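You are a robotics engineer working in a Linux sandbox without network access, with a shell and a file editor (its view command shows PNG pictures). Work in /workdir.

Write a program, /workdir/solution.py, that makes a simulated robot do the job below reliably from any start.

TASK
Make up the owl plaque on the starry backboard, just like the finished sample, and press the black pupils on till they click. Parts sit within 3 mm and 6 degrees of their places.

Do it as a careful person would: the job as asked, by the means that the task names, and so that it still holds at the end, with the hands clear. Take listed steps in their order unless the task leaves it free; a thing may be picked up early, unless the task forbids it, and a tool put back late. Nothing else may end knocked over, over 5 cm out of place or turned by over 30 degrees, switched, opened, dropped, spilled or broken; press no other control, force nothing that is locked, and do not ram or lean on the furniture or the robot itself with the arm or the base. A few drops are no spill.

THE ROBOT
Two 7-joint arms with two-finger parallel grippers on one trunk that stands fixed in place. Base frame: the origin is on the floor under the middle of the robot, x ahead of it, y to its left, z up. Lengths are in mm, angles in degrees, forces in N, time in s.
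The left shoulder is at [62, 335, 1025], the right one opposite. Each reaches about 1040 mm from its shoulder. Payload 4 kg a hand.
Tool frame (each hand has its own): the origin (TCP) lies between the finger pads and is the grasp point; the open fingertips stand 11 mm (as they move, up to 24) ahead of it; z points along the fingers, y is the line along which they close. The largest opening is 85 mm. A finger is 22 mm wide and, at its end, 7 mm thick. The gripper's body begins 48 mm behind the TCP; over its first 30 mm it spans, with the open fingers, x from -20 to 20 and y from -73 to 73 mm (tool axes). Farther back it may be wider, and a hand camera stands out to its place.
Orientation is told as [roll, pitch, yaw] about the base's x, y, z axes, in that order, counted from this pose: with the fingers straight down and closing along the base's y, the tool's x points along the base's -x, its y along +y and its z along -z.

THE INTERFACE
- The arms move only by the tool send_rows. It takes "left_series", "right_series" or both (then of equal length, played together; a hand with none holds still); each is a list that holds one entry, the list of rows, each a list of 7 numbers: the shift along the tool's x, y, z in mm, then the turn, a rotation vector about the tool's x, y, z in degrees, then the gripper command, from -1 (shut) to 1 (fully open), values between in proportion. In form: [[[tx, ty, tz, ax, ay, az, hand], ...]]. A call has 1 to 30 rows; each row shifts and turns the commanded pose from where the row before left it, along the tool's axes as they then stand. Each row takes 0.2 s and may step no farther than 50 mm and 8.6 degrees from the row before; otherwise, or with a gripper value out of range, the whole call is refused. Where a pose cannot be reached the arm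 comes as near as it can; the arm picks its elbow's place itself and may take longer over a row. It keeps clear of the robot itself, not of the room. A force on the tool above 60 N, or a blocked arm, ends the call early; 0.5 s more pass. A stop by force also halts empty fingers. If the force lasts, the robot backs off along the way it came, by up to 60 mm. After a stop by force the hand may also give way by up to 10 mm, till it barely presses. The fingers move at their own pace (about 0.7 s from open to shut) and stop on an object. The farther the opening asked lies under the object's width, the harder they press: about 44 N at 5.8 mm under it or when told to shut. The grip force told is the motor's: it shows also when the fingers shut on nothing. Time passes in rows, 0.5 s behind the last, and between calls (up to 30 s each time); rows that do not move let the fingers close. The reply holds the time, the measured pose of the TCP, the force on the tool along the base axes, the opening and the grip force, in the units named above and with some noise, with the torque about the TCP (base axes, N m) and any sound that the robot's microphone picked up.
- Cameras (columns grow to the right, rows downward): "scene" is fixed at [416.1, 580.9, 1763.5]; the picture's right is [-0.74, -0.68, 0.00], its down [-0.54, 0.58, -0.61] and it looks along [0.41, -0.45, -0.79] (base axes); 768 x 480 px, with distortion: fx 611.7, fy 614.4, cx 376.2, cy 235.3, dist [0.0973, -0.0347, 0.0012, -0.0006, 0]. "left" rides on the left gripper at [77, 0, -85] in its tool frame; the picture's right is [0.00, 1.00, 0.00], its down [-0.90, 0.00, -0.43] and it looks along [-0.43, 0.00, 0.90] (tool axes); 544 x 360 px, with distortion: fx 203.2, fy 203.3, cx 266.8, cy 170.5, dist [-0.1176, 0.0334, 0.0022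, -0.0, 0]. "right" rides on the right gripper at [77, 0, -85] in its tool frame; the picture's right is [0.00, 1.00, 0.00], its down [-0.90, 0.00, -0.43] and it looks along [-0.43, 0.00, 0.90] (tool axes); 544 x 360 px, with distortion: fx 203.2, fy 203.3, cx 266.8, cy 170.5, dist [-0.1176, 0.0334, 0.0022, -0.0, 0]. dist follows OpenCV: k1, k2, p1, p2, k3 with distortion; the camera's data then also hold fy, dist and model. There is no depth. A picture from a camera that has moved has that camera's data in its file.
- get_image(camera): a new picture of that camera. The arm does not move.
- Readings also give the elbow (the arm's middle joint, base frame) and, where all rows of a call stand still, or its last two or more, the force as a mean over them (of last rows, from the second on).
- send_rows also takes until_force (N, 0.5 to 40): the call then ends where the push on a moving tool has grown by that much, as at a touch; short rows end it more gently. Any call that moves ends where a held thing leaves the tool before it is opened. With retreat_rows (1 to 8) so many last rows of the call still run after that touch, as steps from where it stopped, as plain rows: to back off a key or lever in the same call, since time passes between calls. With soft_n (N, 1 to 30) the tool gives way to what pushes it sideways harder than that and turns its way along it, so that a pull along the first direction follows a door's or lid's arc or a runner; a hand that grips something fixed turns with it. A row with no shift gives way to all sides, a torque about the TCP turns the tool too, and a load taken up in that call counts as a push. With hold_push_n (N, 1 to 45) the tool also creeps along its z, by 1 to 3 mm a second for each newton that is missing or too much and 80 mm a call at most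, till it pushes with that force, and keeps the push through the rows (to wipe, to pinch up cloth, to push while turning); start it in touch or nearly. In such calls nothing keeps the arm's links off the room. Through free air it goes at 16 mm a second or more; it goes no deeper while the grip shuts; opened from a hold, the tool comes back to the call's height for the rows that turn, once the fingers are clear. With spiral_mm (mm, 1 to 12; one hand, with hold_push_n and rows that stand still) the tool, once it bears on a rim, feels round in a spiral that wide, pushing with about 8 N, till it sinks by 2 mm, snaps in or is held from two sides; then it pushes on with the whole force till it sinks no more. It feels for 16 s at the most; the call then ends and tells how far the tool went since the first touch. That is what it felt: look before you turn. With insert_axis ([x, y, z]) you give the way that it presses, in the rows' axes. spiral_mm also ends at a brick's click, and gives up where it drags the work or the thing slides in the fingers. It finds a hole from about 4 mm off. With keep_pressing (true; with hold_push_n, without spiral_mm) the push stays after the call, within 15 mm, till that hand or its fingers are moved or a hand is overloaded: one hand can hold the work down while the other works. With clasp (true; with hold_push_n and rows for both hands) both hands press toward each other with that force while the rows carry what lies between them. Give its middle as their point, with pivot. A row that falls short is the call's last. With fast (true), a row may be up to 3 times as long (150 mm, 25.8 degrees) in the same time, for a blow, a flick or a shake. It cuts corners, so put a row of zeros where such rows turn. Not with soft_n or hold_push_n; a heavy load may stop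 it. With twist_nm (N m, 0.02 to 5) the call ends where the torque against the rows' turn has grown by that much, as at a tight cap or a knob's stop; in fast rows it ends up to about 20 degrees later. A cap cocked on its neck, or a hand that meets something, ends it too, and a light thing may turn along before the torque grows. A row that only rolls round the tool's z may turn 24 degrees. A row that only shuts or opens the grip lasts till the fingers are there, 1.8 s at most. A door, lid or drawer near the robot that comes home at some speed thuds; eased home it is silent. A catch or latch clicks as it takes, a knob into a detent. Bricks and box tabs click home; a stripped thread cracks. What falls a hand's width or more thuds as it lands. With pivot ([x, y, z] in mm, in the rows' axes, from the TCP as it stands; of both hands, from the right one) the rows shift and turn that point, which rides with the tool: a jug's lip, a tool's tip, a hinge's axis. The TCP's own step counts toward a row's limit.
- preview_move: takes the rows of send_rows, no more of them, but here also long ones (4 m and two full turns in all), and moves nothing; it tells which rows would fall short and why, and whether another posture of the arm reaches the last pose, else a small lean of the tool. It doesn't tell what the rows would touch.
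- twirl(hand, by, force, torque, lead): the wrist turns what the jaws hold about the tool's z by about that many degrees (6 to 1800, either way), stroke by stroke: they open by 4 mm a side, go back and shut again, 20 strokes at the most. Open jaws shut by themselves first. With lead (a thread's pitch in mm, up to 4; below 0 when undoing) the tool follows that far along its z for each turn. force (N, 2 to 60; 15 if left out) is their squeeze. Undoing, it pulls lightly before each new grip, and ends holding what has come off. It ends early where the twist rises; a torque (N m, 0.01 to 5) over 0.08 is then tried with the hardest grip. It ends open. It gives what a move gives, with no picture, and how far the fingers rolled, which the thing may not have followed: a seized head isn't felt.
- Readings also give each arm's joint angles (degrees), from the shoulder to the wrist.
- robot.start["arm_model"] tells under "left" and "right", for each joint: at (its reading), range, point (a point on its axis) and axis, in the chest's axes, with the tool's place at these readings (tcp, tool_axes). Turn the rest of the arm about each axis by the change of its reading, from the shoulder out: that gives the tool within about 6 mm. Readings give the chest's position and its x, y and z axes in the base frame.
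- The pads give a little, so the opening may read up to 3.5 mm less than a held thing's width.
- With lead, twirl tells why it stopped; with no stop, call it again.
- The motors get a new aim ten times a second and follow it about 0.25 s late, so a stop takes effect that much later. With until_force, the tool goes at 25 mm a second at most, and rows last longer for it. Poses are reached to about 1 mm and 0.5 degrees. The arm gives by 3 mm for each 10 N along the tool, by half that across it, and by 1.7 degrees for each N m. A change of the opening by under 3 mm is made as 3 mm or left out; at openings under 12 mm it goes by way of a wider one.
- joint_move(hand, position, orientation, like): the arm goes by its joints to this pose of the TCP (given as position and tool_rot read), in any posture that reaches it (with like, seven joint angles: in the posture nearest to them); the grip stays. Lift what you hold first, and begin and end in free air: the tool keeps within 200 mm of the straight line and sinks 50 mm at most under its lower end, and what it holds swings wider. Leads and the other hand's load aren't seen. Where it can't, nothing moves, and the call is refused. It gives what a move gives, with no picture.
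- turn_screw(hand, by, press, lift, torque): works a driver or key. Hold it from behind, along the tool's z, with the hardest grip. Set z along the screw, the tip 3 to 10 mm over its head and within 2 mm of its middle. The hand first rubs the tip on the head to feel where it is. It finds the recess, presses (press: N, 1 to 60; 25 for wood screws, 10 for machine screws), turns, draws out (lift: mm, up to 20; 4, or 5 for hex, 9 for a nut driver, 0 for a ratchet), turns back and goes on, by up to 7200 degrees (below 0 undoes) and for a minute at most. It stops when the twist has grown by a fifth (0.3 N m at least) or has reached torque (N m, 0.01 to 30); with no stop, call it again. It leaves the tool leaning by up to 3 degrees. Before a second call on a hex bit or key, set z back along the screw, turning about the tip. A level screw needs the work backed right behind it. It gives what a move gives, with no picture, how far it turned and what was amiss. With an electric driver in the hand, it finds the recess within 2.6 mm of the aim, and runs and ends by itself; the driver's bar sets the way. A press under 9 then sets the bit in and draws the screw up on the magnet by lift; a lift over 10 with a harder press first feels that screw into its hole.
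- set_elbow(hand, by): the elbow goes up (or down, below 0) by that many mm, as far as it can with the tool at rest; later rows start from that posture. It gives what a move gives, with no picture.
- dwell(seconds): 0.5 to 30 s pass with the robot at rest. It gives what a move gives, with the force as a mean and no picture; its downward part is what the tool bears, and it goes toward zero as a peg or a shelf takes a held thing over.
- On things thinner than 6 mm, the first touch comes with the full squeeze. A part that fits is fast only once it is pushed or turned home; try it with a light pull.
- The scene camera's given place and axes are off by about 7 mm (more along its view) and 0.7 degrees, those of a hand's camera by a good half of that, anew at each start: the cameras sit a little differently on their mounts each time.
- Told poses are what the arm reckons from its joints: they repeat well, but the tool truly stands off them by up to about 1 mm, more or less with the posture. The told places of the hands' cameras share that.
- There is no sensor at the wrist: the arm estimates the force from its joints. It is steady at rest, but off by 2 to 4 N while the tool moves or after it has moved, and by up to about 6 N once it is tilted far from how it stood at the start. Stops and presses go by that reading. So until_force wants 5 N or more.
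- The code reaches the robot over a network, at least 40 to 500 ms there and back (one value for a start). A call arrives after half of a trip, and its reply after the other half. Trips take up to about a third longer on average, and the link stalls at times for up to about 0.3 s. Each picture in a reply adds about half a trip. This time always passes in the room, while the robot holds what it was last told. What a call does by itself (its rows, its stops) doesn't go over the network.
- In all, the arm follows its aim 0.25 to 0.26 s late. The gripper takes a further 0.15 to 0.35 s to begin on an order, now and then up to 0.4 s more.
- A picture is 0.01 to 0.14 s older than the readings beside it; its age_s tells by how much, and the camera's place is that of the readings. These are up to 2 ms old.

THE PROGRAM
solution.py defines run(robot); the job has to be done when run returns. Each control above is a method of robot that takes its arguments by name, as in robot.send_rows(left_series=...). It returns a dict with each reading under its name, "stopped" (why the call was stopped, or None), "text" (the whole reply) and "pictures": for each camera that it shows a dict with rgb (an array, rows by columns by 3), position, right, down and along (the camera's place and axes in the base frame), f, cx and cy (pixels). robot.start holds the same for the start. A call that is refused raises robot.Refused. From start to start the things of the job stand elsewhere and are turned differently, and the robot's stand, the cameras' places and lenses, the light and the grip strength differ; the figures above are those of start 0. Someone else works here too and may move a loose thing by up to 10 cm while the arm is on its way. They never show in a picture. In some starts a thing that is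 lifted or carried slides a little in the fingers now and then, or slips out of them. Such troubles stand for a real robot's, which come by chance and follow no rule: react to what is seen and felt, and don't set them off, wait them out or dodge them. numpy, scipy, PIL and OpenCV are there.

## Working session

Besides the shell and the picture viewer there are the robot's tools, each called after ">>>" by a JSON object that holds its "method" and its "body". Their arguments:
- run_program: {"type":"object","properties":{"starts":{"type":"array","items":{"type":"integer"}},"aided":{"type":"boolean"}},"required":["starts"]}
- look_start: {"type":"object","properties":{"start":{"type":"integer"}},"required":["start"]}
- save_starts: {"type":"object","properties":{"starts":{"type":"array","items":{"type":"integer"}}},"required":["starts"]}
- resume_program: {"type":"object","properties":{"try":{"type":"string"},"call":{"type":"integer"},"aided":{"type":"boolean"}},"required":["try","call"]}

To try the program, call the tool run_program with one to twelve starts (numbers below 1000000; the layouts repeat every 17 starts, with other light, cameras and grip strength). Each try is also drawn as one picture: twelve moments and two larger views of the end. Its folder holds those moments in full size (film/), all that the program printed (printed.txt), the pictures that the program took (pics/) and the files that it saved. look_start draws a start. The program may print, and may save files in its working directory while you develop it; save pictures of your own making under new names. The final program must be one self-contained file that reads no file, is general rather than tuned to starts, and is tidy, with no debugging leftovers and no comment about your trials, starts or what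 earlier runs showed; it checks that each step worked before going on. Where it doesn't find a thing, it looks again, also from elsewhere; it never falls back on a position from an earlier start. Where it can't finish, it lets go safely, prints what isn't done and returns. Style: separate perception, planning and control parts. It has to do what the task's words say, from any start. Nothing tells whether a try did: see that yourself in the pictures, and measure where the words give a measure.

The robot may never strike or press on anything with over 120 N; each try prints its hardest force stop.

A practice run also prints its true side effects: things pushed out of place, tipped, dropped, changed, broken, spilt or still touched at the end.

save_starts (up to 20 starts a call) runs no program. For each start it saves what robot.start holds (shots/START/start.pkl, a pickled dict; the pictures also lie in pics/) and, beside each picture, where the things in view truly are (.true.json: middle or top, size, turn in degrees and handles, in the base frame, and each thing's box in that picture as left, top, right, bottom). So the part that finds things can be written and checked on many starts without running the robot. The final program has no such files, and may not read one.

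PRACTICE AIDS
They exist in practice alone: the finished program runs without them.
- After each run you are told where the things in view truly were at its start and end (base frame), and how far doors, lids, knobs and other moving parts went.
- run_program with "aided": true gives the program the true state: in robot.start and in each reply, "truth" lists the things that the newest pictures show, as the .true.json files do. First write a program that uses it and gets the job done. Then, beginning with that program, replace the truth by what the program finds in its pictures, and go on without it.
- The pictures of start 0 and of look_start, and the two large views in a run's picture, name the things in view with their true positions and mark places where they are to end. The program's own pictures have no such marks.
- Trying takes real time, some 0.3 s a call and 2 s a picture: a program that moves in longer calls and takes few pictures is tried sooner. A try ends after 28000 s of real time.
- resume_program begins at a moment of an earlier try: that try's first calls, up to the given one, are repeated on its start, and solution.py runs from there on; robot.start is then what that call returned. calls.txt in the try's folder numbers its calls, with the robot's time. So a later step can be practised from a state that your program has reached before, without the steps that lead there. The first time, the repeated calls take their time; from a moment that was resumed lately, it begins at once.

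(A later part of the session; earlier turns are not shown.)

```bash
cd /workdir && cat src/a_models.py
```

```text
"""Makes up the owl plaque: sets every part on its pegs and presses the pupils home.

Lengths are in mm, angles in degrees, forces in N. A pose is a 4 x 4 matrix.
The file has five sections: models, perception, planning, control and the job.
"""
from collections import Counter
from copy import copy
from dataclasses import dataclass, field, replace
from functools import cached_property, lru_cache, partial
from itertools import product

import cv2
import numpy as np
from numpy.linalg import inv, norm
from scipy.optimize import least_squares
from scipy.spatial.transform import Rotation

# ======================================================================================
# Models: poses, the hand, the parts and the plaque
# ======================================================================================


def frame(x=0.0, y=0.0, z=0.0, yaw=0.0):
    """A level pose."""
    c, s = np.cos(np.radians(yaw)), np.sin(np.radians(yaw))
    return np.array([[c, -s, 0, x], [s, c, 0, y], [0, 0, 1, z], [0, 0, 0, 1.0]])


def twist(step):
    """The pose given by a shift and a rotation vector."""
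    pose = np.eye(4)
    pose[:3, :3] = cv2.Rodrigues(np.radians(np.asarray(step[3:6], float)))[0]
    pose[:3, 3] = step[:3]
    return pose


def untwist(pose):
    """The shift and rotation vector of a pose."""
    return np.r_[pose[:3, 3], Rotation.from_matrix(pose[:3, :3]).as_rotvec(degrees=True)]


def apply(pose, points):
    return np.asarray(points, float) @ pose[:3, :3].T + pose[:3, 3]


def raised(pose, height):
    return frame(z=height) @ pose


def yaw_of(pose):
    return np.degrees(np.arctan2(pose[1, 0], pose[0, 0]))


def lean_of(pose):
    """The angle between a pose's z axis and the vertical."""
    return np.degrees(np.arccos(np.clip(pose[2, 2], -1, 1)))


def levelled(pose, z):
    return frame(pose[0, 3], pose[1, 3], z, yaw_of(pose))


def wrap(angle, period=360.0):
    return (angle + period / 2) % period - period / 2


def gap(a, b):
    """The level distance between two poses."""
    return norm(a[:2, 3] - b[:2, 3])


def at_height(points, z):
    return np.c_[points, np.full(len(points), float(z))]


def by_first(entry):
    return entry[0]


def tool_pose(position, heading, tilt=0.0):
    """The fingers down, the camera's side toward heading, and leaning that way by tilt."""
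    return frame(*position, heading) @ twist([0, 0, 0, 0, -tilt, 0]) @ np.diag([1.0, -1, -1, 1])


def heading_and_tilt(tool):
    return wrap(np.degrees(np.arctan2(tool[1, 1], tool[0, 1])) + 90), np.degrees(np.arcsin(tool[2, 0]))


# ---- The hand, in its tool frame ----

FULL_OPENING = 85.0
PAD_HALF_WIDTH = 11.0
PAD_THICKNESS = 7.5


def fingertip(opening):
    """How far the fingertips stand ahead of the TCP: the fingers swing on 57.5 mm links."""
    return np.sqrt(57.49 ** 2 - (37 - (FULL_OPENING - opening) / 2) ** 2) - 33


def box(xs, ys, zs):
    return np.array(list(product(xs, ys, zs)), float)


def hand_solids(opening):
    """The corners of convex solids that make up the hand: two pads, two linkages, the palm."""
    half, tip = opening / 2, fingertip(opening)
    pad = np.vstack([box((-PAD_HALF_WIDTH, PAD_HALF_WIDTH), (half, half + PAD_THICKNESS), (tip - 38, tip)),
                     box((-7, 7), (half + 13,), (tip - 38, tip - 18))])
    linkage = np.vstack([box((-17, 17), (half + 2, half + 13), (tip - 42,)),
                         box((-13, 13), (half + 29,), (tip - 47,)),
                         box((-19, 19), (6, 58 + half / 3), (-80,))])
    mirror = [1, -1, 1]
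    return [pad, pad * mirror, linkage, linkage * mirror, box((-22, 22), (-42, 42), (-100, -50))]


# ---- The parts; each frame lies in the underside, midway between the holes ----

THICKNESS = 9.0
HOLE_RADIUS = 3.4


def oval(x, y, rx, ry=None, count=72):
    turn = np.linspace(0, 2 * np.pi, count, endpoint=False)
    return np.c_[x + rx * np.cos(turn), y + (ry or rx) * np.sin(turn)]


def hull(*point_sets):
    return cv2.convexHull(np.vstack(point_sets).astype(np.float32))[:, 0].astype(float)


def slab(x0, x1, y0, y1, radius=0.05):
    return hull(*[oval(x, y, radius) for x in (x0 + radius, x1 - radius) for y in (y0 + radius, y1 - radius)])


def mirrored(*pieces):
    return [*pieces, *[hull(piece * [-1, 1]) for piece in pieces]]


def rim(polygon, spacing):
    """Evenly spaced points and outward normals round a convex polygon, without its sharp corners."""
    closed = np.vstack([polygon, polygon[:1]])
    run = np.r_[0, np.cumsum(norm(np.diff(closed, axis=0), axis=1))]
    count = max(8, round(run[-1] / spacing))
    stations = (np.arange(count) + 0.5) * run[-1] / count

    def point(shift):
        return np.stack([np.interp((stations + shift) % run[-1], run, closed[:, i]) for i in (0, 1)], 1)

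    chord = point(0.8) - point(-0.8)
    smooth = norm(chord, axis=1) > 1.55
    normals = np.c_[chord[:, 1], -chord[:, 0]] / norm(chord, axis=1)[:, None]
    return point(0)[smooth], normals[smooth]


def depth_in(polygon, points):
    """How far points lie inside a convex polygon; negative outside."""
    contour = polygon.astype(np.float32)
    return np.array([cv2.pointPolygonTest(contour, (float(x), float(y)), True) for x, y in points])


@dataclass
class Grip:
    """Where the fingers may close on a part: the middle, the line's angle and the width."""
    x: float
    y: float
    angle: float
    width: float
    cost: float = 0.0
    height: float = 0.0


@dataclass(eq=False)
class Kind:
    """A flat part: convex pieces, holes through it, pegs (outline, top) standing on it, and the directions
    of the flanks it can stand on. A part that is not flat has the points of its body."""
    name: str
    colour: str
    pieces: list
    holes: list = field(default_factory=list)
    grips: list = field(default_factory=list)
    period: float = 360.0
    pegs: list = field(default_factory=list)
    flanks: tuple = ()
    body: np.ndarray = None

    @property
    def height(self):
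        return self.solids[0][:, 2].max()

    @cached_property
    def radius(self):
        return norm(np.vstack(self.pieces), axis=1).max()

    @cached_property
    def plugged(self):
        """The part as it looks on its pegs, which hide the holes."""
        return replace(self, holes=[])

    @cached_property
    def solids(self):
        """The corners of the convex solids that make up the part, without its pegs."""
        if self.body is not None:
            return [self.body]
        return [np.vstack([at_height(piece, 0), at_height(piece, THICKNESS)]) for piece in self.pieces]

    @cached_property
    def skin(self):
        """Points all over the part's flanks."""
        if self.body is not None:
            return self.body
        outline = np.vstack([np.vstack([piece[::1 + len(piece) // 80], rim(piece, 1)[0]]) for piece in self.pieces])
        return np.vstack([at_height(outline, z) for z in np.linspace(0, THICKNESS, 7)])

    @cached_property
    def postures(self):
        """Each way to rest on the table, upright first: the part's pose, and the shape that it then has."""
        tips = [(90, flank) for flank in self.flanks] + [(180, 0)] * (self.body is not None)
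        found = [(np.eye(4), self)]
        for roll, flank in tips:
            pose = twist([0, 0, 0, 0, roll, 0]) @ frame(yaw=-flank)
            points = apply(pose, self.skin)
            pose[:3, 3] = -np.r_[points[:, :2].mean(axis=0), points[:, 2].min()]
            outline = hull(apply(pose, self.skin)[:, :2])
            found.append((pose, Kind(self.name, self.colour, [outline], period=360 if roll == 90 else 0)))
        return found

    @cached_property
    def edges(self):
        """Points on the top face's edges, normals out of the wood, and which of them rim a hole."""
        found = []
        for piece in self.pieces:
            points, normals = rim(piece, np.clip(self.radius / 20, 1.2, 4))
            free = np.ones(len(points), bool)
            for other in self.pieces:
                if other is not piece:
                    free &= depth_in(other, points + 0.3 * normals) < -0.8
            found.append(np.c_[points, normals, np.zeros(len(points))][free])
        for hole in self.holes:
            points, normals = rim(hole, 1.2)
            found.append(np.c_[points, -normals, np.ones(len(points))])
        found = np.vstack(found)
        return at_height(found[:, :2], THICKNESS), at_height(found[:, 2:4], 0), found[:, 4] > 0

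    @cached_property
    def footprint(self):
        """A grid of points that covers the underside."""
        line = np.arange(-self.radius, self.radius, np.clip(self.radius / 10, 1.5, 6))
        grid = np.array(list(product(line, line)))
        inside = np.max([depth_in(piece, grid) for piece in self.pieces], axis=0) > 0
        return at_height(grid[inside], 0)


def bores(*centres):
    return [oval(x, y, HOLE_RADIUS) for x, y in centres]


def dowels(height, *centres):
    return [(oval(x, y, 3.0, count=12), THICKNESS + height) for x, y in centres]


def round_grips(width):
    return [Grip(0, 0, angle, width) for angle in range(0, 180, 15)]


def turned_body(profile):
    """Points on a round body, from the (radius, height) of rings on it."""
    return np.vstack([at_height(oval(0, 0, radius), z) for radius, z in profile])


BOARD = Kind("backboard", "blue", [slab(-75, 75, -100.25, 99.75, 14)], pegs=[
    *dowels(24.5, (-22, 47), (22, 47)),
    *dowels(20, (0, -20.3), (0, -38.3), (-17, -81.5), (17, -81.5)),
    *dowels(11, (-45.05, -13.45), (45.05, -13.45), (-48.45, -37.25), (48.45, -37.25))])
BRANCH = Kind("branch", "green", [slab(-66, 66, -9, 9, 8.99)], bores((-17, 0), (17, 0)),
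              [Grip(0, 0, 90, 18)], period=180, flanks=(90,))
BODY = Kind("body", "brown", [oval(0, 0, 29, 39)], bores((0, -9), (0, 9)),
            [Grip(0, 0, 0, 58), Grip(0, 0, 90, 78, cost=4)], period=180)
HEAD = Kind("head", "brown",
            [slab(-48, 48, -34, 23, 24), *mirrored(hull([(44.4, 11.5), (19.7, 23), (25, 10)], oval(44.1, 35.5, 1.5)))],
            bores((-22, 0), (22, 0)),
            [Grip(0, -5.5, 90, 57), Grip(0, -22, 0, 5, cost=5, height=THICKNESS),
             Grip(0, -22, 90, 5, cost=5, height=THICKNESS)],
            pegs=[(slab(-2.5, 2.5, -24.5, -19.5), 20.0)])
WING = Kind("wing", "teal", [hull(oval(0, 6, 13, 26), oval(0, -35.7, 2.1))], bores((0, -12), (0, 12)),
            [Grip(0, 6, 0, 26)])
FEET = Kind("feet", "brown",
            [slab(-10, 10, -5.3, 5.3),
             *mirrored(slab(5.5, 28.5, -6, 6), *[oval(x, y, 4.5) for x in (10, 17, 24) for y in (-6, 6)])],
            bores((-17, 0), (17, 0)),
            [Grip(0, 0, 0, 57), Grip(0, 0, 90, 21, cost=1)], period=180, flanks=(90,))
HEART = Kind("heart", "pink", mirrored(hull(oval(9.6, 10.6, 13), oval(0, -21.6, 2))), bores((0, -9), (0, 9)),
             [Grip(3.3, 6.1, 35.7, 41.6), Grip(-3.3, 6.1, -35.7, 41.6), Grip(0, 10.6, 0, 45.2, cost=1)],
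             flanks=(-35.7, 90))
BEAK = Kind("beak", "brown", [hull(*[oval(x, y, 1) for x, y in ((0, 10.4), (-8.2, 0.9), (8.2, 0.9), (0, -14.2))])],
            [slab(-2.9, 2.9, -2.9, 2.9)],
            [Grip(1.9, -2.5, 28.5, 16.4), Grip(-1.9, -2.5, -28.5, 16.4), Grip(0, 0.9, 0, 18.4, cost=2)],
            flanks=(-28.5, 49.2))
EYE = Kind("eye disc", "white", [oval(0, 0, 19)], bores((0, 0)), round_grips(38), period=0, flanks=(0,))
PUPIL = Kind("pupil", "black", [oval(0, 0, 8.8)], [], round_grips(18), period=0, flanks=(0,), body=turned_body(
    [*((8.8, z) for z in np.linspace(0, 9, 7)), (6.5, 10.8), (3.5, 11.7), (0.5, 12)]))

STARS = at_height([
    (28.39, 82.31), (-17.54, 75.1), (52.26, 73.19), (32.42, 70.97), (48.44, 60.82), (-57.44, 56.15),
    (15.54, 55.65), (58.15, 54.03), (-57.33, 48.17), (51.32, 41.17), (27.24, 37.98), (-51.68, 37.14),
    (-27.97, 33.93), (24.76, 24.03), (-61.76, 23.77), (48.31, 19.38), (8.57, 18.18), (-56.13, 12.03),
    (-15.05, -3.28), (-39.59, -8.67), (34.88, -12.58), (54.2, -15.96), (-9.6, -16.25), (64.23, -23.01),
    (-40.51, -24.29), (-29.8, -27.66), (45.57, -29.3), (-64.93, -38.49), (64.35, -38.64), (-27.87, -44.88),
    (-44.14, -45.81), (-9.83, -47.94), (-3.94, -50.62), (39.68, -53.65), (25.3, -59.28), (-0.88, -64.65),
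    (-39.54, -66.4), (32.93, -84.33), (-68.81, -87.58)], THICKNESS)


@dataclass(eq=False)
class Place:
    """Where a part belongs on the backboard, how far the pegs rise above it, and what must be there first."""
    name: str
    kind: Kind
    pose: np.ndarray
    peg_length: float
    needs: tuple = ()


PLACES = [
    Place("left wing", WING, frame(-46.75, -25.35, 9, -8.1), 11),
    Place("right wing", WING, frame(46.75, -25.35, 9, 8.1), 11),
    Place("branch", BRANCH, frame(0, -81.5, 9), 20),
    Place("head", HEAD, frame(0, 47, 9), 24.5),
    Place("body", BODY, frame(0, -29.3, 9), 20, ("left wing", "right wing")),
    Place("feet", FEET, frame(0, -81.5, 18), 11, ("branch",)),
    Place("heart", HEART, frame(0, -29.3, 18), 11, ("body",)),
    Place("beak", BEAK, frame(0, 24.95, 18), 11, ("head", "body")),
    Place("left eye disc", EYE, frame(-22, 47, 18), 15.5, ("head", "beak")),
    Place("right eye disc", EYE, frame(22, 47, 18), 15.5, ("head", "beak")),
    Place("left pupil", PUPIL, frame(-22, 47, 27), 6.5, ("left eye disc",)),
    Place("right pupil", PUPIL, frame(22, 47, 27), 6.5, ("right eye disc",)),
]
KINDS = sorted(dict.fromkeys(place.kind for place in PLACES), key=lambda kind: -kind.radius)
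```

```bash
cd /workdir && cat src/c_planning.py
```

```text
# ======================================================================================
# Planning: what lies where, what the arms reach, which grip to take and which way to go
# ======================================================================================

WORK_RADIUS = 1000.0
TIP_CLEARANCE = 1.3
OPEN_EXTRA = (16.0, 10.0, 5.0)
RELEASE_EXTRA = 6.0
SHALLOW_PINCH = 6.5
LEAST_ENGAGEMENT = 6.0
LOOK_HEIGHT = 55.0
TILT_COSTS = {0: 0.0, 8: 0.3, 16: 1.1, 24: 2.6, 30: 4.0, -8: 0.8, -16: 2.5}
REGRIP_COST = 3.0
RELEASE_LEANS = [*product((0, -16, 16, 33, 50, 66), (0,)), *product((0, 25), (-45, -22, 22, 45))]
AIM_ERROR = 0.8
CATCH_RADIUS = 1.0
PUSH_OPENINGS = {WING: 13, BODY: 20, HEART: 16, BEAK: 11, EYE: 16}


@dataclass(eq=False)
class Part:
    """A loose part."""
    kind: Kind
    pose: np.ndarray

    @property
    def askew(self):
        """Whether it lies otherwise than flat and upright on the cloth."""
        return self.pose[2, 3] > 2.5 or lean_of(self.pose) > 6


class Scene:
    """What is known of the table: the loose parts, the places whose parts are on their pegs, the parts
    that have left the pose they were last seen in, and the tool poses of grips that have failed."""

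    def __init__(self):
        self.board = None
        self.loose = []
        self.seated = []
        self.lost = []
        self.botched = []
        self.bare = Raster(8.0)
        self.clutter = Raster(8.0)

    def goal(self, place):
        return self.board @ place.pose

    def plaque(self):
        """Each seated part as (kind, pose)."""
        return [(place.kind, self.goal(place)) for place in self.seated]

    def things(self, without=None):
        """Each known thing as (kind, pose)."""
        board = [] if self.board is None else [(BOARD, self.board)]
        return board + self.plaque() + [(part.kind, part.pose) for part in self.loose if part is not without]

    def relief(self, margin, without=None):
        """The height of the known things, widened by a margin."""
        solids = [apply(pose, solid) for kind, pose in self.things(without)
                  for solid in kind.solids + [at_height(*peg) for peg in kind.pegs]]
        raster = Raster(1.0)
        for corners in sorted(solids, key=lambda corners: corners[:, 2].max()):
            raster.paint(hull(corners[:, :2]), corners[:, 2].max())
        return raster.grown(margin)

    def on_table(self, pose):
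        cloth = hull(self.bare.centres()[self.bare.values > 0])
        return norm(pose[:2, 3]) < WORK_RADIUS and depth_in(cloth, [pose[:2, 3]])[0] > 0

    def is_free(self, pose):
        return self.on_table(pose) and self.relief(2).at(pose[:3, 3]) == 0

    def bears(self, kind, pose, relief):
        """Whether a part can rest at a pose: on the table, on low things, neither sunk in them nor afloat."""
        points = apply(pose, np.vstack([kind.skin, kind.footprint]))
        known, clutter = relief.at(points), self.clutter.at(points)
        sunk = np.percentile(points[:, 2] - known, 20) < -3
        afloat = (points[:, 2] - np.maximum(known, clutter)).min() > 5
        return not (sunk or afloat) and np.median(clutter) <= 30 and self.on_table(pose)

    def lose(self, part):
        self.loose.remove(part)
        self.lost.append(part)

    def unseat(self, place):
        self.seated.remove(place)
        self.lost.append(Part(place.kind, self.goal(place)))

    def sits_at(self, place, pose):
        """Whether a part at this pose is on the pegs of a place, though maybe not all the way down."""
        offset = inv(self.goal(place)) @ pose
        turned = abs(wrap(yaw_of(offset), place.kind.period)) if place.kind.period else 0
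        return (norm(offset[:2, 3]) < 2.5 and turned < 5 and -4 < offset[2, 3] < place.peg_length - 1.5
                and lean_of(offset) < 9)

    def add(self, kind, pose):
        """Enters a part that was missing, as seated if it has come to lie on its pegs."""
        for place in self.open_places():
            if place.kind is kind and self.sits_at(place, pose):
                self.seated.append(place)
                return
        part = Part(kind, pose)
        self.loose.append(part if part.askew else Part(kind, levelled(pose, 0)))

    def open_places(self):
        """The empty places that can be filled now."""
        names = {place.name for place in self.seated}
        return [place for place in PLACES if place not in self.seated and names.issuperset(place.needs)]

    def room(self, without=None):
        """How far the bare cloth stretches all round each point."""
        free = (self.bare.values > 0) & (self.relief(4, without).at(self.bare.centres()) == 0)
        return Raster(self.bare.cell, cv2.distanceTransform(np.uint8(free), cv2.DIST_L2, 5) * self.bare.cell)

    def parts(self, kind):
        return [part for part in self.loose if part.kind is kind]

    def missing(self, kind):
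        """How many parts of a kind are neither seated nor known to lie somewhere."""
        return sum(place.kind is kind and place not in self.seated for place in PLACES) - len(self.parts(kind))


class Reach:
    """What one arm reaches in comfort, judged by where its wrist comes to lie."""
    UPPER_ARM, FOREARM, HAND = 420.7, 314.4, 309.5

    def __init__(self, shoulder):
        self.shoulder = shoulder

    def to_wrist(self, tool):
        return tool[:3, 3] - self.HAND * tool[:3, 2] - self.shoulder

    def bearing(self, position):
        return np.degrees(np.arctan2(position[1] - self.shoulder[1], position[0] - self.shoulder[0]))

    def winding(self, tool):
        """How far the hand is turned from having its camera on the far side."""
        return wrap(heading_and_tilt(tool)[0] - self.bearing(tool[:3, 3]))

    def strain(self, tool):
        """A cost for an awkward pose; infinite for one out of reach."""
        wrist = self.to_wrist(tool)
        length, winding = norm(wrist), abs(self.winding(tool))
        if not 300 < length < 718 or winding > 140:
            return np.inf
        droop = np.arccos((length ** 2 + self.FOREARM ** 2 - self.UPPER_ARM ** 2) / (2 * length * self.FOREARM))
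        pitch = np.arcsin(wrist[2] / length) - droop
        forearm = np.r_[wrist[:2] / norm(wrist[:2]) * np.cos(pitch), np.sin(pitch)]
        bend = np.degrees(np.arccos(forearm @ tool[:3, 2]))
        if not 26 < bend < 110:
            return np.inf
        return ((max(length - 660, 0) / 55) ** 2 + (max(400 - length, 0) / 80) ** 2
                + (max(42 - bend, 0) / 12) ** 2 + (winding / 140) ** 4)

    def headroom(self, tool):
        """How far the tool can rise straight up."""
        wrist = self.to_wrist(tool)
        return max(np.sqrt(max(729 ** 2 - wrist[:2] @ wrist[:2], 0)) - wrist[2], 0)

    def working_strain(self, tool):
        """The strain of a pose that the hand also has to rise from."""
        return self.strain(tool) if self.headroom(tool) > LOOK_HEIGHT else np.inf


def cloud(xs, ys, zs, spacing):
    lines = [np.linspace(low, high, 2 + int((high - low) / spacing)) for low, high in (xs, ys)]
    return np.stack(np.meshgrid(*lines, zs), -1).reshape(-1, 3)


HAND_BODY = np.vstack([cloud((-20, 20), (-73, 73), (-48,), 10), cloud((-45, 45), (-75, 75), (-78,), 14),
                       cloud((45, 100), (-35, 35), (-66, -100), 12), cloud((-48, 48), (-48, 48), (-130, -190), 16)])
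WRIST = cloud((-70, 70), (-70, 70), np.arange(-380, -200, 20), 14)


@lru_cache(maxsize=512)
def hand_cloud(opening, closing_to=None):
    """Points on the underside of the hand; with closing_to, also on the pads' way there."""
    half, tip = opening / 2, fingertip(opening)
    inner = half if closing_to is None else closing_to / 2
    across = (-PAD_HALF_WIDTH, PAD_HALF_WIDTH)
    finger = np.vstack([cloud(across, (inner, half + PAD_THICKNESS), (fingertip(2 * inner), tip - 6), 3),
                        cloud(across, (half, half + 13), (tip - 16, tip - 28), 4),
                        cloud((-18, 18), (half, half + 30), (tip - 42,), 6)])
    return np.vstack([finger, finger * [1, -1, 1], HAND_BODY])


def intrusion(raster, tool, points):
    """How deep points of the tool dip into a height map; negative if they stay over it."""
    world = apply(tool, points)
    return (raster.at(world) - world[:, 2]).max()


@dataclass(eq=False)
class Hold:
    """One way for one arm to hold a part: the tool's pose in the part's frame."""
    side: str
    width: float
    tool: np.ndarray
    cost: float


def holds_for(grips, sides):
    """Each grip, either way round, at each tilt. A tilted pad grips near its lower corner."""
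    for side, grip, turn, tilt in product(sides, grips, (90, -90), TILT_COSTS):
        tool = tool_pose((0, 0, 0), grip.angle + turn, tilt)
        low_side = -1 if tilt >= 0 else 1
        inset = min(PAD_HALF_WIDTH, 1.7 / np.tan(np.radians(abs(tilt) + 1e-3)))
        middle = frame(grip.x, grip.y, grip.height + TIP_CLEARANCE, grip.angle + turn)
        corner = apply(tool, (low_side * PAD_HALF_WIDTH, 0, fingertip(grip.width - 1)))
        tool[:3, 3] = apply(middle, (low_side * inset, 0, 0)) - corner
        yield Hold(side, grip.width, tool, grip.cost + TILT_COSTS[tilt])


def bite(tips, skin):
    """How pads that end at a pose would close on a part's skin: the tool's pose, the width, and a cost
    that grows where they meet it aslant, not opposite each other, off its middle or only with their rims."""
    points = apply(inv(tips), skin)
    inset = np.minimum(PAD_HALF_WIDTH - np.abs(points[:, 0]), -points[:, 2])
    touched, well_in = points[inset > 0], points[inset > 2.5]
    if len(well_in) < 4 or not 6 < np.ptp(touched[:, 1]) < 77:
        return tips, 0.0, np.inf
    low, high = touched[:, 1].min(), touched[:, 1].max()
    slant = max(well_in[:, 1].min() - low, high - well_in[:, 1].max()) / 2.5
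    near, far = (touched[np.abs(touched[:, 1] - end) < 0.8][:, ::2] for end in (low, high))
    skew = norm(np.max([near.min(axis=0) - far.max(axis=0), far.min(axis=0) - near.max(axis=0), (0, 0)], axis=0))
    depth = min(-near[:, 1].min(), -far[:, 1].min())
    cost = 25 * slant ** 2 + 3 * slant + 15 * skew / (high - low) + abs(points[:, 0].mean()) / 12 + 0.6 * max(7 - depth, 0)
    tool = tips @ frame(0, (low + high) / 2, -fingertip(high - low - 1))
    return tool, high - low, cost if slant < 0.7 and skew < 0.4 * (high - low) else np.inf


@lru_cache
def leaning(tilt, roll):
    """The tool at the origin, leaning forward by tilt and sideways by roll."""
    return tool_pose((0, 0, 0), 0, tilt) @ twist([0, 0, 0, roll, 0, 0])


def flattest_release(kind, hold):
    """The lean of the tool that leaves a held part nearest to level, and a cost for what is left.

    A part that stays steep has to rest on the cloth when it is let go, or it may fall back on its flank.
    """
    upness = np.array([leaning(*lean)[2, :3] for lean in RELEASE_LEANS]) @ hold.tool[2, :3]
    left = np.degrees(np.arccos(np.clip(upness if kind is PUPIL else np.abs(upness), -1, 1)))
    costs = left / 12 + np.abs(RELEASE_LEANS).sum(axis=1) / 50
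    lean, cost = leaning(*RELEASE_LEANS[costs.argmin()]), costs.min()
    if left[costs.argmin()] > 30:
        fingers = apply(lean, hand_cloud(round(hold.width + RELEASE_EXTRA)))
        cost += max(apply(lean @ inv(hold.tool), kind.skin)[:, 2].min() - fingers[:, 2].min(), 0) / 2
    return lean, cost


def alike_poses(kind, pose):
    """The poses in which a part looks the same."""
    return [pose @ frame(yaw=yaw) for yaw in np.arange(0, 360, kind.period or 15)]


def next_aim(misses):
    """The offset from a seat that is likeliest to catch the pegs, once the part has missed them at others."""
    spots = np.array(list(product(np.linspace(-2.4, 2.4, 25), repeat=2)))
    chance = np.exp(-0.5 * (norm(spots, axis=1) / AIM_ERROR) ** 2)
    for miss in misses:
        chance *= 1 - 0.9 * np.exp(-(norm(spots - miss, axis=1) / CATCH_RADIUS) ** 4)
    catches = norm(spots[:, None] - spots[None], axis=2) < 0.7 * CATCH_RADIUS
    return spots[np.argmax(catches @ chance)]


@dataclass
class Seat:
    """The pose that a held part is to end in, and how far over it the fingers have to let go."""
    place: Place
    pose: np.ndarray
    release: float


@dataclass
class Transfer:
    """A planned pick. A part that needs a second grip has a pose to stop over in; a rescue only lays it flat."""
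    part: Part
    hold: Hold
    opening: float
    cost: float
    stopover: np.ndarray = None
    rescue: bool = False


def by_cost(transfer):
    return transfer.cost


class Planner:
    """Chooses grips and ways for the scene as it is known now, leaving out the part in question."""

    def __init__(self, scene, reaches, part=None):
        self.scene, self.reaches, self.part = scene, reaches, part

    @cached_property
    def close_relief(self):
        return self.scene.relief(1, self.part)

    @cached_property
    def wide_relief(self):
        return self.scene.relief(4, self.part)

    @cached_property
    def clutter(self):
        return self.scene.clutter.grown(8)

    @cached_property
    def room(self):
        return self.scene.room(self.part)

    def clutter_cost(self, tool, points):
        depth = intrusion(self.clutter, tool, points)
        return 0.0 if depth < 0 else 2 + min(depth, 100) / 25

    def pick_cost(self, hold, pose):
        """The cost of taking a part that lies at pose, and the opening to do it with."""
        tool = pose @ hold.tool
        strain = self.reaches[hold.side].working_strain(tool)
        if strain < np.inf:
            strain += sum(1.5 for tried in self.scene.botched
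                          if gap(tool, tried) < 8 and abs(tool[:3, 1] @ tried[:3, 1]) > 0.93)
            reliefs = self.wide_relief, self.close_relief, self.close_relief
            for squeeze, (extra, relief) in enumerate(zip(OPEN_EXTRA, reliefs)):
                opening = min(hold.width + extra, FULL_OPENING)
                points = hand_cloud(opening, hold.width)
                if intrusion(relief, tool, points) < 0:
                    return strain + 1.5 * squeeze ** 2 + self.clutter_cost(tool, points), opening
        return np.inf, FULL_OPENING

    def release_height(self, hold, pose):
        """How far over pose the part has to be let go, for the fingers to miss its neighbours."""
        points = hand_cloud(min(hold.width + RELEASE_EXTRA, FULL_OPENING), hold.width)
        depth = intrusion(self.close_relief, pose @ hold.tool, points)
        return depth + TIP_CLEARANCE if depth > 0.3 else 0.0

    def seat_cost(self, hold, place, pose):
        tool = pose @ hold.tool
        strain = self.reaches[hold.side].working_strain(tool)
        if strain == np.inf:
            return np.inf
        height = self.release_height(hold, pose)
        if height > 0 and place.peg_length - height < LEAST_ENGAGEMENT:
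            return np.inf
        return strain + height / 4 + self.clutter_cost(tool, HAND_BODY)

    def best_seat(self, hold, place):
        """The cost of seating a part held this way, and which of its alike poses to aim for."""
        options = [(self.seat_cost(hold, place, pose), pose) for pose in alike_poses(place.kind, self.scene.goal(place))]
        return min(options, key=by_first)

    def transfer(self, place, favoured):
        """The cheapest way to bring the part to a place, or None. favoured(hold) prices a change of plan."""
        if self.part.askew:
            return self.rescue(favoured)
        kind = self.part.kind
        seats, known, picks = {}, {}, []
        for hold in holds_for(kind.grips, self.reaches):
            key = hold if kind.period else (hold.side, hold.cost)
            if key not in known:
                known[key] = self.best_seat(hold, place)[0]
            seats[hold] = known[key]
            cost, opening = self.pick_cost(hold, self.part.pose)
            picks.append(Transfer(self.part, hold, opening, cost + hold.cost + favoured(hold)))
        best = min((replace(pick, cost=pick.cost + seats[pick.hold]) for pick in picks), key=by_cost)
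        firsts = {pick.hold: pick for pick in sorted(picks, key=by_cost)[:6]}
        seconds = sorted(seats, key=lambda hold: seats[hold] + hold.cost)[:6]
        seconds = {hold: seats[hold] + hold.cost + REGRIP_COST for hold in seconds}
        if min(map(by_cost, picks)) + min(seconds.values()) < best.cost:
            cost, hold, stopover = self.stopover({hold: pick.cost for hold, pick in firsts.items()}, seconds)
            if cost < best.cost:
                best = replace(firsts[hold], cost=cost, stopover=stopover)
        if best.cost < np.inf:
            return best
        return self.rescue(favoured) if min(map(by_cost, picks)) == np.inf else None

    def pinches(self):
        """Holds all over the part, upright or square to it, shallow or as deep as the things round it allow."""
        pose = self.part.pose
        skin = apply(pose, self.part.kind.skin)
        bases = [np.eye(4), pose] if 6 < lean_of(pose) < STEEP else [np.eye(4)]
        depths = (np.inf, SHALLOW_PINCH) if lean_of(pose) > STEEP else (np.inf,)
        for base, heading, tilt in product(bases, np.arange(0, 180, 7.5), (0, -16, 16)):
            axes = base @ tool_pose((0, 0, 0), heading, tilt)
            x, _, z = apply(inv(axes), skin).T
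            for middle, depth, extra in product(np.linspace(x.min(), x.max(), 11)[1:-1], depths, OPEN_EXTRA[1:]):
                between_pads = z[np.abs(x - middle) < PAD_HALF_WIDTH]
                tips = axes @ frame(middle, 0, min(between_pads.max(), between_pads.min() + depth))
                tool, width, _ = bite(tips, skin)
                if width:
                    blocked = intrusion(self.close_relief, tool, hand_cloud(round(width + extra), round(width)))
                    tool, width, cost = bite(raised(tips, max(blocked + TIP_CLEARANCE, 0)), skin)
                    for side, turn in product(self.reaches, (0, 180)) if cost < np.inf else ():
                        yield Hold(side, width, inv(pose) @ tool @ frame(yaw=turn), cost + abs(tilt) / 30)

    def rescue(self, favoured):
        """The cheapest way to take a part that lies awkwardly and lay it flatter on the cloth, or None."""
        priced = [(hold.cost + flattest_release(self.part.kind, hold)[1], hold) for hold in self.pinches()]
        best = None
        for price, hold in sorted(priced, key=by_first):
            if best is not None and price > best.cost:
                break
            cost, opening = self.pick_cost(hold, self.part.pose)
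            cost += price + favoured(hold)
            if cost < (np.inf if best is None else best.cost):
                best = Transfer(self.part, hold, opening, cost, rescue=True)
        return best

    def landing(self, hold):
        """The tool's poses, upright and leaning, to let a rescued part go in, just over a free spot; or None."""
        kind, reach = self.part.kind, self.reaches[hold.side]
        skin = apply(inv(hold.tool), kind.skin)
        points = np.vstack([hand_cloud(hold.width + RELEASE_EXTRA), skin])
        stances = [frame(*-apply(lean, skin).mean(axis=0)[:2], TIP_CLEARANCE - apply(lean, points)[:, 2].min()) @ lean
                   for lean in (leaning(0, 0), flattest_release(kind, hold)[0])]
        options = []
        for spot, winding in product(self.room.spots_over(kind.radius + 12), range(-120, 121, 30)):
            tools = [frame(*spot, 0, reach.bearing(spot) + winding) @ stance for stance in stances]
            far_out = max(spot[0] - 550, 0) + gap(tools[0], self.part.pose)
            cramped = max(kind.radius + 35 - self.room.at(spot), 0)
            options.append((sum(map(reach.working_strain, tools)) + far_out / 200 + cramped / 8, tools))
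        for cost, tools in sorted(options, key=by_first):
            if cost < np.inf and all(intrusion(raster, tool, np.vstack([points, WRIST])) < 0
                                     for tool in tools for raster in (self.wide_relief, self.clutter)):
                return tools
        return None

    def push(self, place):
        """The easiest way to set the fingertips on a seated part, on both sides of its pegs."""
        kind = place.kind
        grip = Grip(0, 0, 90 if kind is BEAK else 0, PUSH_OPENINGS.get(kind, 0), height=kind.height)
        pose = self.scene.goal(place)

        def cost(hold):
            tool, points = pose @ hold.tool, hand_cloud(hold.width)
            blocked = max(intrusion(self.close_relief, tool, points), 0)
            return hold.cost + self.reaches[hold.side].working_strain(tool) + blocked + self.clutter_cost(tool, points)

        return min(holds_for([grip], self.reaches), key=cost)

    def stopover(self, firsts, seconds):
        """A free pose on the table where one of the first holds can hand the part to one of the second.

        Both map holds to their costs. It gives the whole cost, the first hold and the pose.
        """
        spots = self.room.spots_over(20)
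        detours = norm(spots - self.part.pose[:2, 3], axis=1) + norm(spots - self.scene.board[:2, 3], axis=1)
        options = []
        for index, yaw in product(np.argsort(detours + np.maximum(spots[:, 0] - 550, 0))[:200], range(0, 360, 30)):
            pose = frame(*spots[index], 0, yaw)
            margin = self.room.at(apply(pose, self.part.kind.footprint)).min()
            if margin > 12:
                options.append((detours[index] / 1000 + max(30 - margin, 0) / 12, pose))
        priced = []
        for cost, pose in sorted(options, key=by_first)[:600]:
            costs = [{h: price + self.reaches[h.side].working_strain(pose @ h.tool) for h, price in holds.items()}
                     for holds in (firsts, seconds)]
            first, second = (min(prices, key=prices.get) for prices in costs)
            priced.append((cost + costs[0][first] + costs[1][second], cost, first, second, pose))
        best = (np.inf, None, None)
        for _, cost, first, second, pose in sorted(priced, key=by_first)[:40]:
            cost += firsts[first] + seconds[second] + sum(self.pick_cost(h, pose)[0] for h in (first, second))
            if cost < best[0]:
                best = (cost, first, pose)
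        return best

    def route(self, side, start, goal, turn, points):
        """The two upper corners of the lowest clear way from start to goal, for a tool made of points."""
        allowed = max(-5, *(intrusion(self.clutter, end, points) + 5 for end in (start, goal)))
        obstacles = Raster(1.0, np.maximum(self.wide_relief.values, THICKNESS))
        lowest = min(start[2, 3], goal[2, 3])
        ways = []
        for floor in np.arange(lowest, max(lowest + 1, 270), 4):
            corners = [raised(end, np.clip(floor - end[2, 3], 0, self.reaches[side].headroom(end)))
                       for end in (start, goal)]
            worst = max(max(intrusion(obstacles, tool, points) + 7,
                            (intrusion(self.clutter, tool, points) - allowed) / 10)
                        for tool in between(*corners, turn, 6, 3))
            if worst <= 0:
                return corners
            ways.append((worst, corners))
        return min(ways, key=by_first)[1]

    def viewpoint(self, side, target, winding, height):
        """A pose from which the hand's camera sees a target, drawn toward the shoulder till it is in reach."""
        reach = self.reaches[side]
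        bearing = reach.bearing(target)
        for back, tilt in product(range(0, 400, 15), (0, 12, 24) if abs(winding) < 50 else (0,)):
            under = apply(frame(*target[:2], 0, bearing), (-back, 0, 0))
            tool = tool_pose(under + [0, 0, height], bearing + winding, tilt)
            tool[:2, 3] -= tool[:2, 0] * 45 + tool[:2, 2] * height
            while intrusion(self.clutter, tool, hand_cloud(FULL_OPENING)) > -15:
                tool = raised(tool, 20)
            if reach.strain(tool) < 1.5:
                return tool
        return None


def between(start, goal, turn, shift_step, turn_step):
    """Poses from start to goal, the heading changing by turn, in steps no longer than those given."""
    rest = untwist(inv(frame(yaw=turn) @ start) @ goal)[3:]
    count = int(max(norm(goal[:3, 3] - start[:3, 3]) / shift_step, (abs(turn) + norm(rest)) / turn_step)) + 1
    poses = []
    for share in np.linspace(0, 1, count + 1):
        pose = frame(yaw=share * turn) @ start @ twist([0, 0, 0, *(share * rest)])
        pose[:3, 3] = (1 - share) * start[:3, 3] + share * goal[:3, 3]
        poses.append(pose)
    return poses
```

```bash
cd /workdir && cat src/d_control.py; sed -n 1,250p src/e_job.py
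```

```text
# ======================================================================================
# Control: one arm with its gripper and camera
# ======================================================================================

USUAL_TABLE_HEIGHT = 760.0
TOUCH_FORCE = 6.0
GIVE = 1.2  # mm for each N, with the arm stretched out


class Setback(Exception):
    """A step did not work; it may be tried again."""


@dataclass
class Load:
    """A part in the fingers: the planned hold, the part's pose in the tool's frame and the opening."""
    part: Part
    hold: Hold
    pose: np.ndarray
    width: float
    slipped: bool = False

    @property
    def actual_hold(self):
        return Hold(self.hold.side, self.width, inv(self.pose), 0)


class Arm:
    """Moves one arm. Its poses count z from the table's top, whose height it finds by touch."""

    def __init__(self, robot, side):
        self.robot, self.side = robot, side
        self.outward = 1 if side == "left" else -1
        self.reply = robot.start
        self.table_height = USUAL_TABLE_HEIGHT
        self.command = 1.0
        self.load = None
        self.heard_click = False
        self.fell_short = False
        self.easy_posture = None
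        self.told_mount = inv(self.told_pose) @ camera_pose(robot.start["pictures"][side])
        self.mount = self.told_mount
        self.shoulder = np.add(robot.start["chest position"], robot.start["arm_model"][side]["point"][1])

    def read(self, name):
        return self.reply[f"{self.side}_{name}"]

    @property
    def told_pose(self):
        pose = np.eye(4)
        pose[:3, :3] = Rotation.from_euler("xyz", self.read("tool_rot"), degrees=True).as_matrix() * [-1, 1, -1]
        pose[:3, 3] = self.read("position")
        return pose

    @property
    def pose(self):
        return raised(self.told_pose, -self.table_height)

    @property
    def opening(self):
        return self.read("grip_width")

    @property
    def holding(self):
        return self.load is not None and not self.load.slipped and self.opening > self.load.width / 2

    @property
    def tangled(self):
        """Whether the arm has got into a posture that keeps it from its goals, such as a flipped wrist."""
        return self.easy_posture is not None and (self.fell_short or self.read("joint angles")[5] < 0)

    @property
    def load_pose(self):
        return self.pose @ self.load.pose

    @property
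    def reach(self):
        return Reach(self.shoulder - [0, 0, self.table_height])

    def turn_to(self, goal):
        """The change of heading to a goal that keeps the last joint off its stops."""
        by_joint = -self.outward * self.read("joint angles")[6]
        winding = by_joint + wrap(self.reach.winding(self.pose) - by_joint)
        bearing_change = self.reach.bearing(goal[:3, 3]) - self.reach.bearing(self.pose[:3, 3])
        return self.reach.winding(goal) - winding + bearing_change

    def order(self, control, **arguments):
        try:
            self.reply = control(**arguments)
        except self.robot.Refused as refusal:
            raise Setback(f"the {self.side} arm refused a move: {refusal}") from refusal

    def follow(self, poses, **options):
        """Goes through poses, the first being where the tool is. Tells whether something stopped it."""
        rows = [[*map(float, untwist(inv(a) @ b)), self.command] for a, b in zip(poses, poses[1:])]
        for first in range(0, len(rows), 30):
            self.order(self.robot.send_rows, **{f"{self.side}_series": [rows[first:first + 30]]}, **options)
            self.heard_click |= any(word in str(self.reply.get("heard")) for word in ("snap", "click"))
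            if self.load and (not self.holding or "left the tool" in str(self.reply["stopped"])):
                self.load.slipped = True
                raise Setback(f"the {self.load.part.kind.name} slipped out of the fingers")
            if self.reply["stopped"]:
                return True
        return False

    def move(self, *goals, step=40.0):
        """Goes through free air, in straight lines from goal to goal."""
        poses = [self.pose]
        for goal in goals:
            turn = self.turn_to(goal) - (self.turn_to(poses[-1]) if len(poses) > 1 else 0)
            poses += between(poses[-1], goal, turn, step, 8)[1:] + [goal]
        if self.follow(poses):
            raise Setback(f"the {self.side} arm was stopped: {self.reply['stopped']}")
        if norm(self.pose[:3, 3] - goals[-1][:3, 3]) > 12:
            self.fell_short = True
            raise Setback(f"the {self.side} arm fell short of its goal")

    def note_posture(self):
        """Keeps the first posture noted, to go back to when tangled."""
        if self.easy_posture is None:
            self.easy_posture = {"position": self.read("position"), "orientation": self.read("tool_rot"),
                                 "like": self.read("joint angles")}

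    def untangle(self):
        """Rises well clear of the table, and goes back to the noted posture by the joints."""
        self.fell_short = False
        for _ in range(4):
            self.follow(between(self.pose, raised(self.pose, np.clip(300 - self.pose[2, 3], 0, 100)), 0, 20, 8))
        self.order(self.robot.joint_move, hand=self.side, **self.easy_posture)

    def settle(self, goal, tolerance=0.3):
        """Nudges the tool till its fingertips stand over a goal, against the friction of the joints."""
        for attempt in range(8):
            miss = apply(goal, (0, 0, 20)) - apply(self.pose, (0, 0, 20))
            twisted = abs(wrap(heading_and_tilt(goal)[0] - heading_and_tilt(self.pose)[0]))
            if max(norm(miss[:2]), abs(miss[2]) / 3, twisted / 1.5) < tolerance + 0.05 * attempt:
                return
            self.move(goal, step=15)

    def lower(self, depth, force=TOUCH_FORCE, step=2.5):
        """Goes straight down by depth at the most, and leaves no push behind. Tells whether it touched."""
        goal = raised(self.pose, -depth)
        if self.follow(between(self.pose, goal, 0, step, 8), until_force=force):
            return True
        held_back = self.pose[2, 3] - goal[2, 3]
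        if held_back > 2:
            self.follow([self.pose, raised(self.pose, held_back)])
        return held_back > 2

    def press(self, way, force):
        """Goes down a way and on against the arm's give, till it pushes with a force."""
        self.lower(max(way, 0) + 2 + GIVE * force, force, step=2)

    def rise(self, height, step=20.0):
        self.move(raised(self.pose, min(height, self.reach.headroom(self.pose))), step=step)

    def aim_grip(self, opening):
        """Sets the opening that the fingers go to during the next rows."""
        self.command = float(np.clip(2 * opening / FULL_OPENING - 1, -1, 1))

    def grip(self, opening):
        self.aim_grip(opening)
        self.follow([self.pose, self.pose])

    def shoot(self):
        return self.robot.get_image(camera=self.side)["pictures"][self.side], self.opening

    def view(self, shot):
        picture, opening = shot
        return View(picture, raised(camera_pose(picture) @ inv(self.told_mount), -self.table_height), self.mount, opening)

    def look(self):
        return self.view(self.shoot())


# ======================================================================================
# The job
# ======================================================================================

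SURVEY_HEIGHT = 280.0
SURVEY_STATIONS = [(500, 130, 0), (610, 130, 8), (720, 130, 18), (720, 400, 18), (610, 400, 8), (500, 400, 0)]
REST = (380, 480, 290)
CALIBRATION_VIEWS = [(0, 130), (-80, 110), (0, 70), (80, 110)]
INSPECTION_VIEWS = [(-80, 110), (0, 130), (80, 110)]
SURE_SCORE = 0.45
FOUND_SCORE = 0.6
AMID_CLUTTER_SCORE = 0.88
BOARD_SPREAD = (3, 3, 0.6, 0.15, 0.15, 1.5)
GRIPPED_SPREAD = (1.5, 0.7, 0.4, 0.2, 0.2, 4)
HELD_SPREAD = (0.5, 0.2, 0.3, 0.3, 0.6, 0.5)
SLID_SPREAD = (4, 0.3, 2, 0.5, 6, 1)
ASKEW_SPREAD = (1, 1, 0.3, 0.3, 0.3, 1)
SEATED_SPREAD = (0.4, 0.4, 4, 1.5, 1.5, 2)
SEATING_FORCES = (12, 18)
CLICKING_FORCES = (14, 20, 26, 32)
HOME_GAP = 1.3
ATTEMPTS = 8


class Job:
    def __init__(self, robot):
        self.arms = {side: Arm(robot, side) for side in ("left", "right")}
        self.scene = Scene()
        self.resting = set()
        self.vacated = []
        self.home = set()

    # ---- Moving about ----

    def planner(self, part=None):
        return Planner(self.scene, {side: arm.reach for side, arm in self.arms.items()}, part)

    def travel(self, arm, goal):
        """Takes a hand to a goal, once the other one is out of the way."""
        for other in self.arms.values():
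            if other is not arm:
                self.rest(other)
        self.resting.discard(arm.side)
        self.go(arm, goal)

    def go(self, arm, goal):
        """Takes a hand, open unless it holds a part, to a goal over everything in its way."""
        load = arm.load
        points = hand_cloud(arm.opening if load else FULL_OPENING)
        if load:
            kind = load.part.kind
            points = np.vstack([points, apply(load.pose, np.vstack([kind.footprint, kind.skin[::5]]))])
        else:
            arm.aim_grip(FULL_OPENING)
            if arm.tangled:
                arm.untangle()
        corners = self.planner(load and load.part).route(arm.side, arm.pose, goal, arm.turn_to(goal), points)
        arm.move(*corners, goal, step=25 if load else 40)

    def rest(self, arm):
        if arm.side not in self.resting:
            self.go(arm, tool_pose(np.multiply(REST, (1, arm.outward, 1)), 0))
            arm.note_posture()
            self.resting.add(arm.side)

    def arm_for(self, pose):
        """The arm to look at a pose with: the nearer one, or the one at work if it is near enough."""
        return min(self.arms.values(), key=lambda arm: -arm.outward * pose[1, 3] + 200 * (arm.side in self.resting))

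    def tour(self, arm, target, stations):
        """Views of a target pose from each (winding, height) that is in reach."""
        for winding, height in stations:
            tool = self.planner().viewpoint(arm.side, target[:3, 3], winding, height)
            if tool is not None:
                self.travel(arm, tool)
                yield arm.look()

    # ---- Getting to know the table ----

    def survey(self):
        """Pictures of the whole table, each with the arm that took it."""
        shots = []
        for arm, (x, y, tilt) in product(self.arms.values(), SURVEY_STATIONS):
            self.travel(arm, tool_pose((x, arm.outward * y, SURVEY_HEIGHT), 0, tilt))
            shots.append((arm, arm.shoot()))
        return shots

    def prepare(self):
        """Finds the backboard, calibrates both cameras on it and maps the table."""
        for arm in self.arms.values():
            arm.rise(max(SURVEY_HEIGHT - arm.pose[2, 3], 0))
        for arm in sorted(self.arms.values(), key=lambda arm: -arm.outward * arm.pose[1, 3]):
            self.rest(arm)
        shots = self.survey()
        views = [arm.view(shot) for arm, shot in shots]
        boards = agreed_sightings(views, BOARD)
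        if not boards:
            raise Setback("the backboard is not in sight")
        self.scene.board = boards[0].pose
        self.scene.bare, self.scene.clutter = map_clutter(views, [(BOARD, self.scene.board)])
        for arm in reversed(self.arms.values()):
            self.feel_table(arm)
            self.calibrate(arm)
        self.take_stock([arm.view(shot) for arm, shot in shots])

    def take_stock(self, views):
        """Takes the best sightings for the parts that are missing, the large parts first, and maps the rest."""
        scene = self.scene
        for kind in KINDS:
            for sighting in agreed_sightings(views, kind) if scene.missing(kind) else []:
                refuted = any(part.kind is kind and gap(part.pose, sighting.pose) < 20 for part in self.vacated)
                if scene.missing(kind) and sighting.score > 0.3 and scene.is_free(sighting.pose) and not refuted:
                    scene.loose.append(Part(kind, sighting.pose))
        scene.bare, scene.clutter = map_clutter(views, scene.things())

    def feel_table(self, arm):
        """Finds the table's height with the shut fingertips, on bare cloth near the backboard."""
        tools = [tool_pose((*spot, 70), arm.reach.bearing(spot)) for spot in self.scene.room().spots_over(45)]
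        tools.sort(key=lambda tool: gap(tool, self.scene.board) + 200 * arm.reach.strain(tool))
        for tool in tools[:16:4]:
            self.travel(arm, tool)
            if arm.look().share_of("cloth", EYE, levelled(arm.pose, 0)) < 0.95:
                continue
            arm.grip(0)
            arm.lower(22, step=5)
            touched = arm.lower(50, force=5, step=2)
            if touched:
                arm.table_height += apply(arm.pose, (0, 0, fingertip(0)))[2]
            arm.rise(60)
            if touched:
                return
        raise Setback("there is no bare place to feel the table")

    def calibrate(self, arm):
        """Finds how the hand's camera really sits, from views of the stars."""
        for _ in range(3):
            views = list(self.tour(arm, self.scene.board, CALIBRATION_VIEWS))
            found = [(view, board) for view, board in zip(views, map(recognise_board, views)) if board is not None]
            if found:
                self.scene.board = levelled(found[-1][1], 0)
            if len(found) >= 3:
                mount, board, misfit = calibrate(*zip(*found))
                if misfit < 0.8:
                    arm.mount, self.scene.board = mount, board
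                    return
        raise Setback(f"the {arm.side} camera could not be calibrated")

    # ---- Keeping up with the table ----

    def notice(self, view, wanted):
        """Updates the loose parts in a close view. The wanted part counts as lost unless it is seen."""
        scene = self.scene
        if wanted.askew:
            sighting = fit([view], wanted.kind, wanted.pose, ASKEW_SPREAD, frame(*wanted.pose[:3, 3]))
            wanted.pose = sighting.pose
            if sighting.score < 0.35:
                scene.lose(wanted)
        for kind in KINDS:
            shown = [part for part in scene.loose if part.kind is kind and not part.askew and (
                part is wanted or view.share_seen(kind, part.pose) > 0.9 and gap(part.pose, view.camera) < 200)]
            sightings = [s for s in detect(view, kind) if s.score > SURE_SCORE] if shown else []
            for part in shown:
                near = [s for s in sightings if gap(s.pose, part.pose) < 15]
                if near:
                    part.pose = levelled(near[0].pose, 0)
                elif part is wanted or view.share_of("cloth", kind, part.pose) > 0.4:
                    scene.lose(part)

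    def sight(self, kind, near):
        """Sightings of a part that is not yet known, from three sides round a pose; the likeliest first."""
        scene = self.scene
        views = list(self.tour(self.arm_for(near), levelled(near, 0), INSPECTION_VIEWS))
        if gap(near, scene.board) < 200 and not any(map(self.track_board, reversed(views))):
            any(map(self.refind_board, views))
        things, relief = scene.things(), scene.relief(0)
        return [sighting for sighting in locate([view.unexplained(things) for view in views], kind, near, relief)
                if sighting.score > (AMID_CLUTTER_SCORE if scene.clutter.at(sighting.pose[:3, 3]) else FOUND_SCORE)
                and scene.bears(kind, sighting.pose, relief)
                and not any(other is kind and gap(pose, sighting.pose) < 12 for other, pose in things)]

    def search(self, kind, near):
        """Looks for a missing part round a pose, and more closely if it shows up far from there."""
        sightings = self.sight(kind, near)
        if sightings and gap(sightings[0].pose, near) > 70:
            sightings = self.sight(kind, sightings[0].pose)
        if sightings:
            self.scene.add(kind, sightings[0].pose)

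    def find_lost(self):
        """Looks for each part that has left its pose, since it may lie in the way."""
        while self.scene.lost:
            part = self.scene.lost.pop()
            self.vacated.append(part)
            if self.scene.missing(part.kind):
                self.search(part.kind, part.pose)

    def find_anywhere(self, kind):
        """Looks for a missing part on the backboard, and then all over the table."""
        self.search(kind, self.scene.board)
        if self.scene.missing(kind):
            self.take_stock([arm.view(shot) for arm, shot in self.survey()])
        if self.scene.missing(kind):
            raise Setback(f"no {kind.name} is in sight")

    def track_board(self, view):
        """Updates the backboard's pose from a view, if it is about where it was. Tells whether it is."""
        sighting = fit([view.behind(self.scene.plaque())], BOARD, self.scene.board, BOARD_SPREAD)
        if sighting.score > 0.55:
            self.scene.board = sighting.pose
        return sighting.score > 0.55

    def refind_board(self, view):
        """Updates the backboard's pose from a view, wherever it has gone. Tells whether the view shows it."""
        board = recognise_board(view)
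        if board is not None:
            self.scene.board = levelled(board, 0)
        return board is not None

    def find_board(self, arm):
        """Looks for a backboard that has been moved, and gives a view of it."""
        arm.rise(40)
        for view in self.tour(arm, self.scene.board, CALIBRATION_VIEWS):
            if self.refind_board(view):
                return view
        raise Setback("the backboard is not where it was")

    # ---- Taking a part ----

    def plan(self, place, current):
        """The best transfer of a loose part of the right kind: first one that lies askew, as it may be in the way."""
        def favoured(part, hold):
            kept = current is not None and current.part is part and self.hovers(part, hold)
            return (0 if kept else 0.7) + (0.3 if hold.side in self.resting else 0)

        parts = self.scene.parts(place.kind)
        options = [self.planner(part).transfer(place, partial(favoured, part)) for part in parts]
        if not any(options):
            for part in parts:
                self.scene.lose(part)
            raise Setback(f"there is no {place.kind.name} that can be taken")
        return min(filter(None, options), key=lambda transfer: (not transfer.part.askew, transfer.cost))

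    def hovers(self, part, hold):
        """Whether a hand hangs over a part, about ready for a hold."""
        step = untwist(inv(self.arms[hold.side].pose) @ raised(part.pose @ hold.tool, LOOK_HEIGHT))
        return norm(step[:3]) < 20 and norm(step[3:]) < 7

    def approach(self, place):
```

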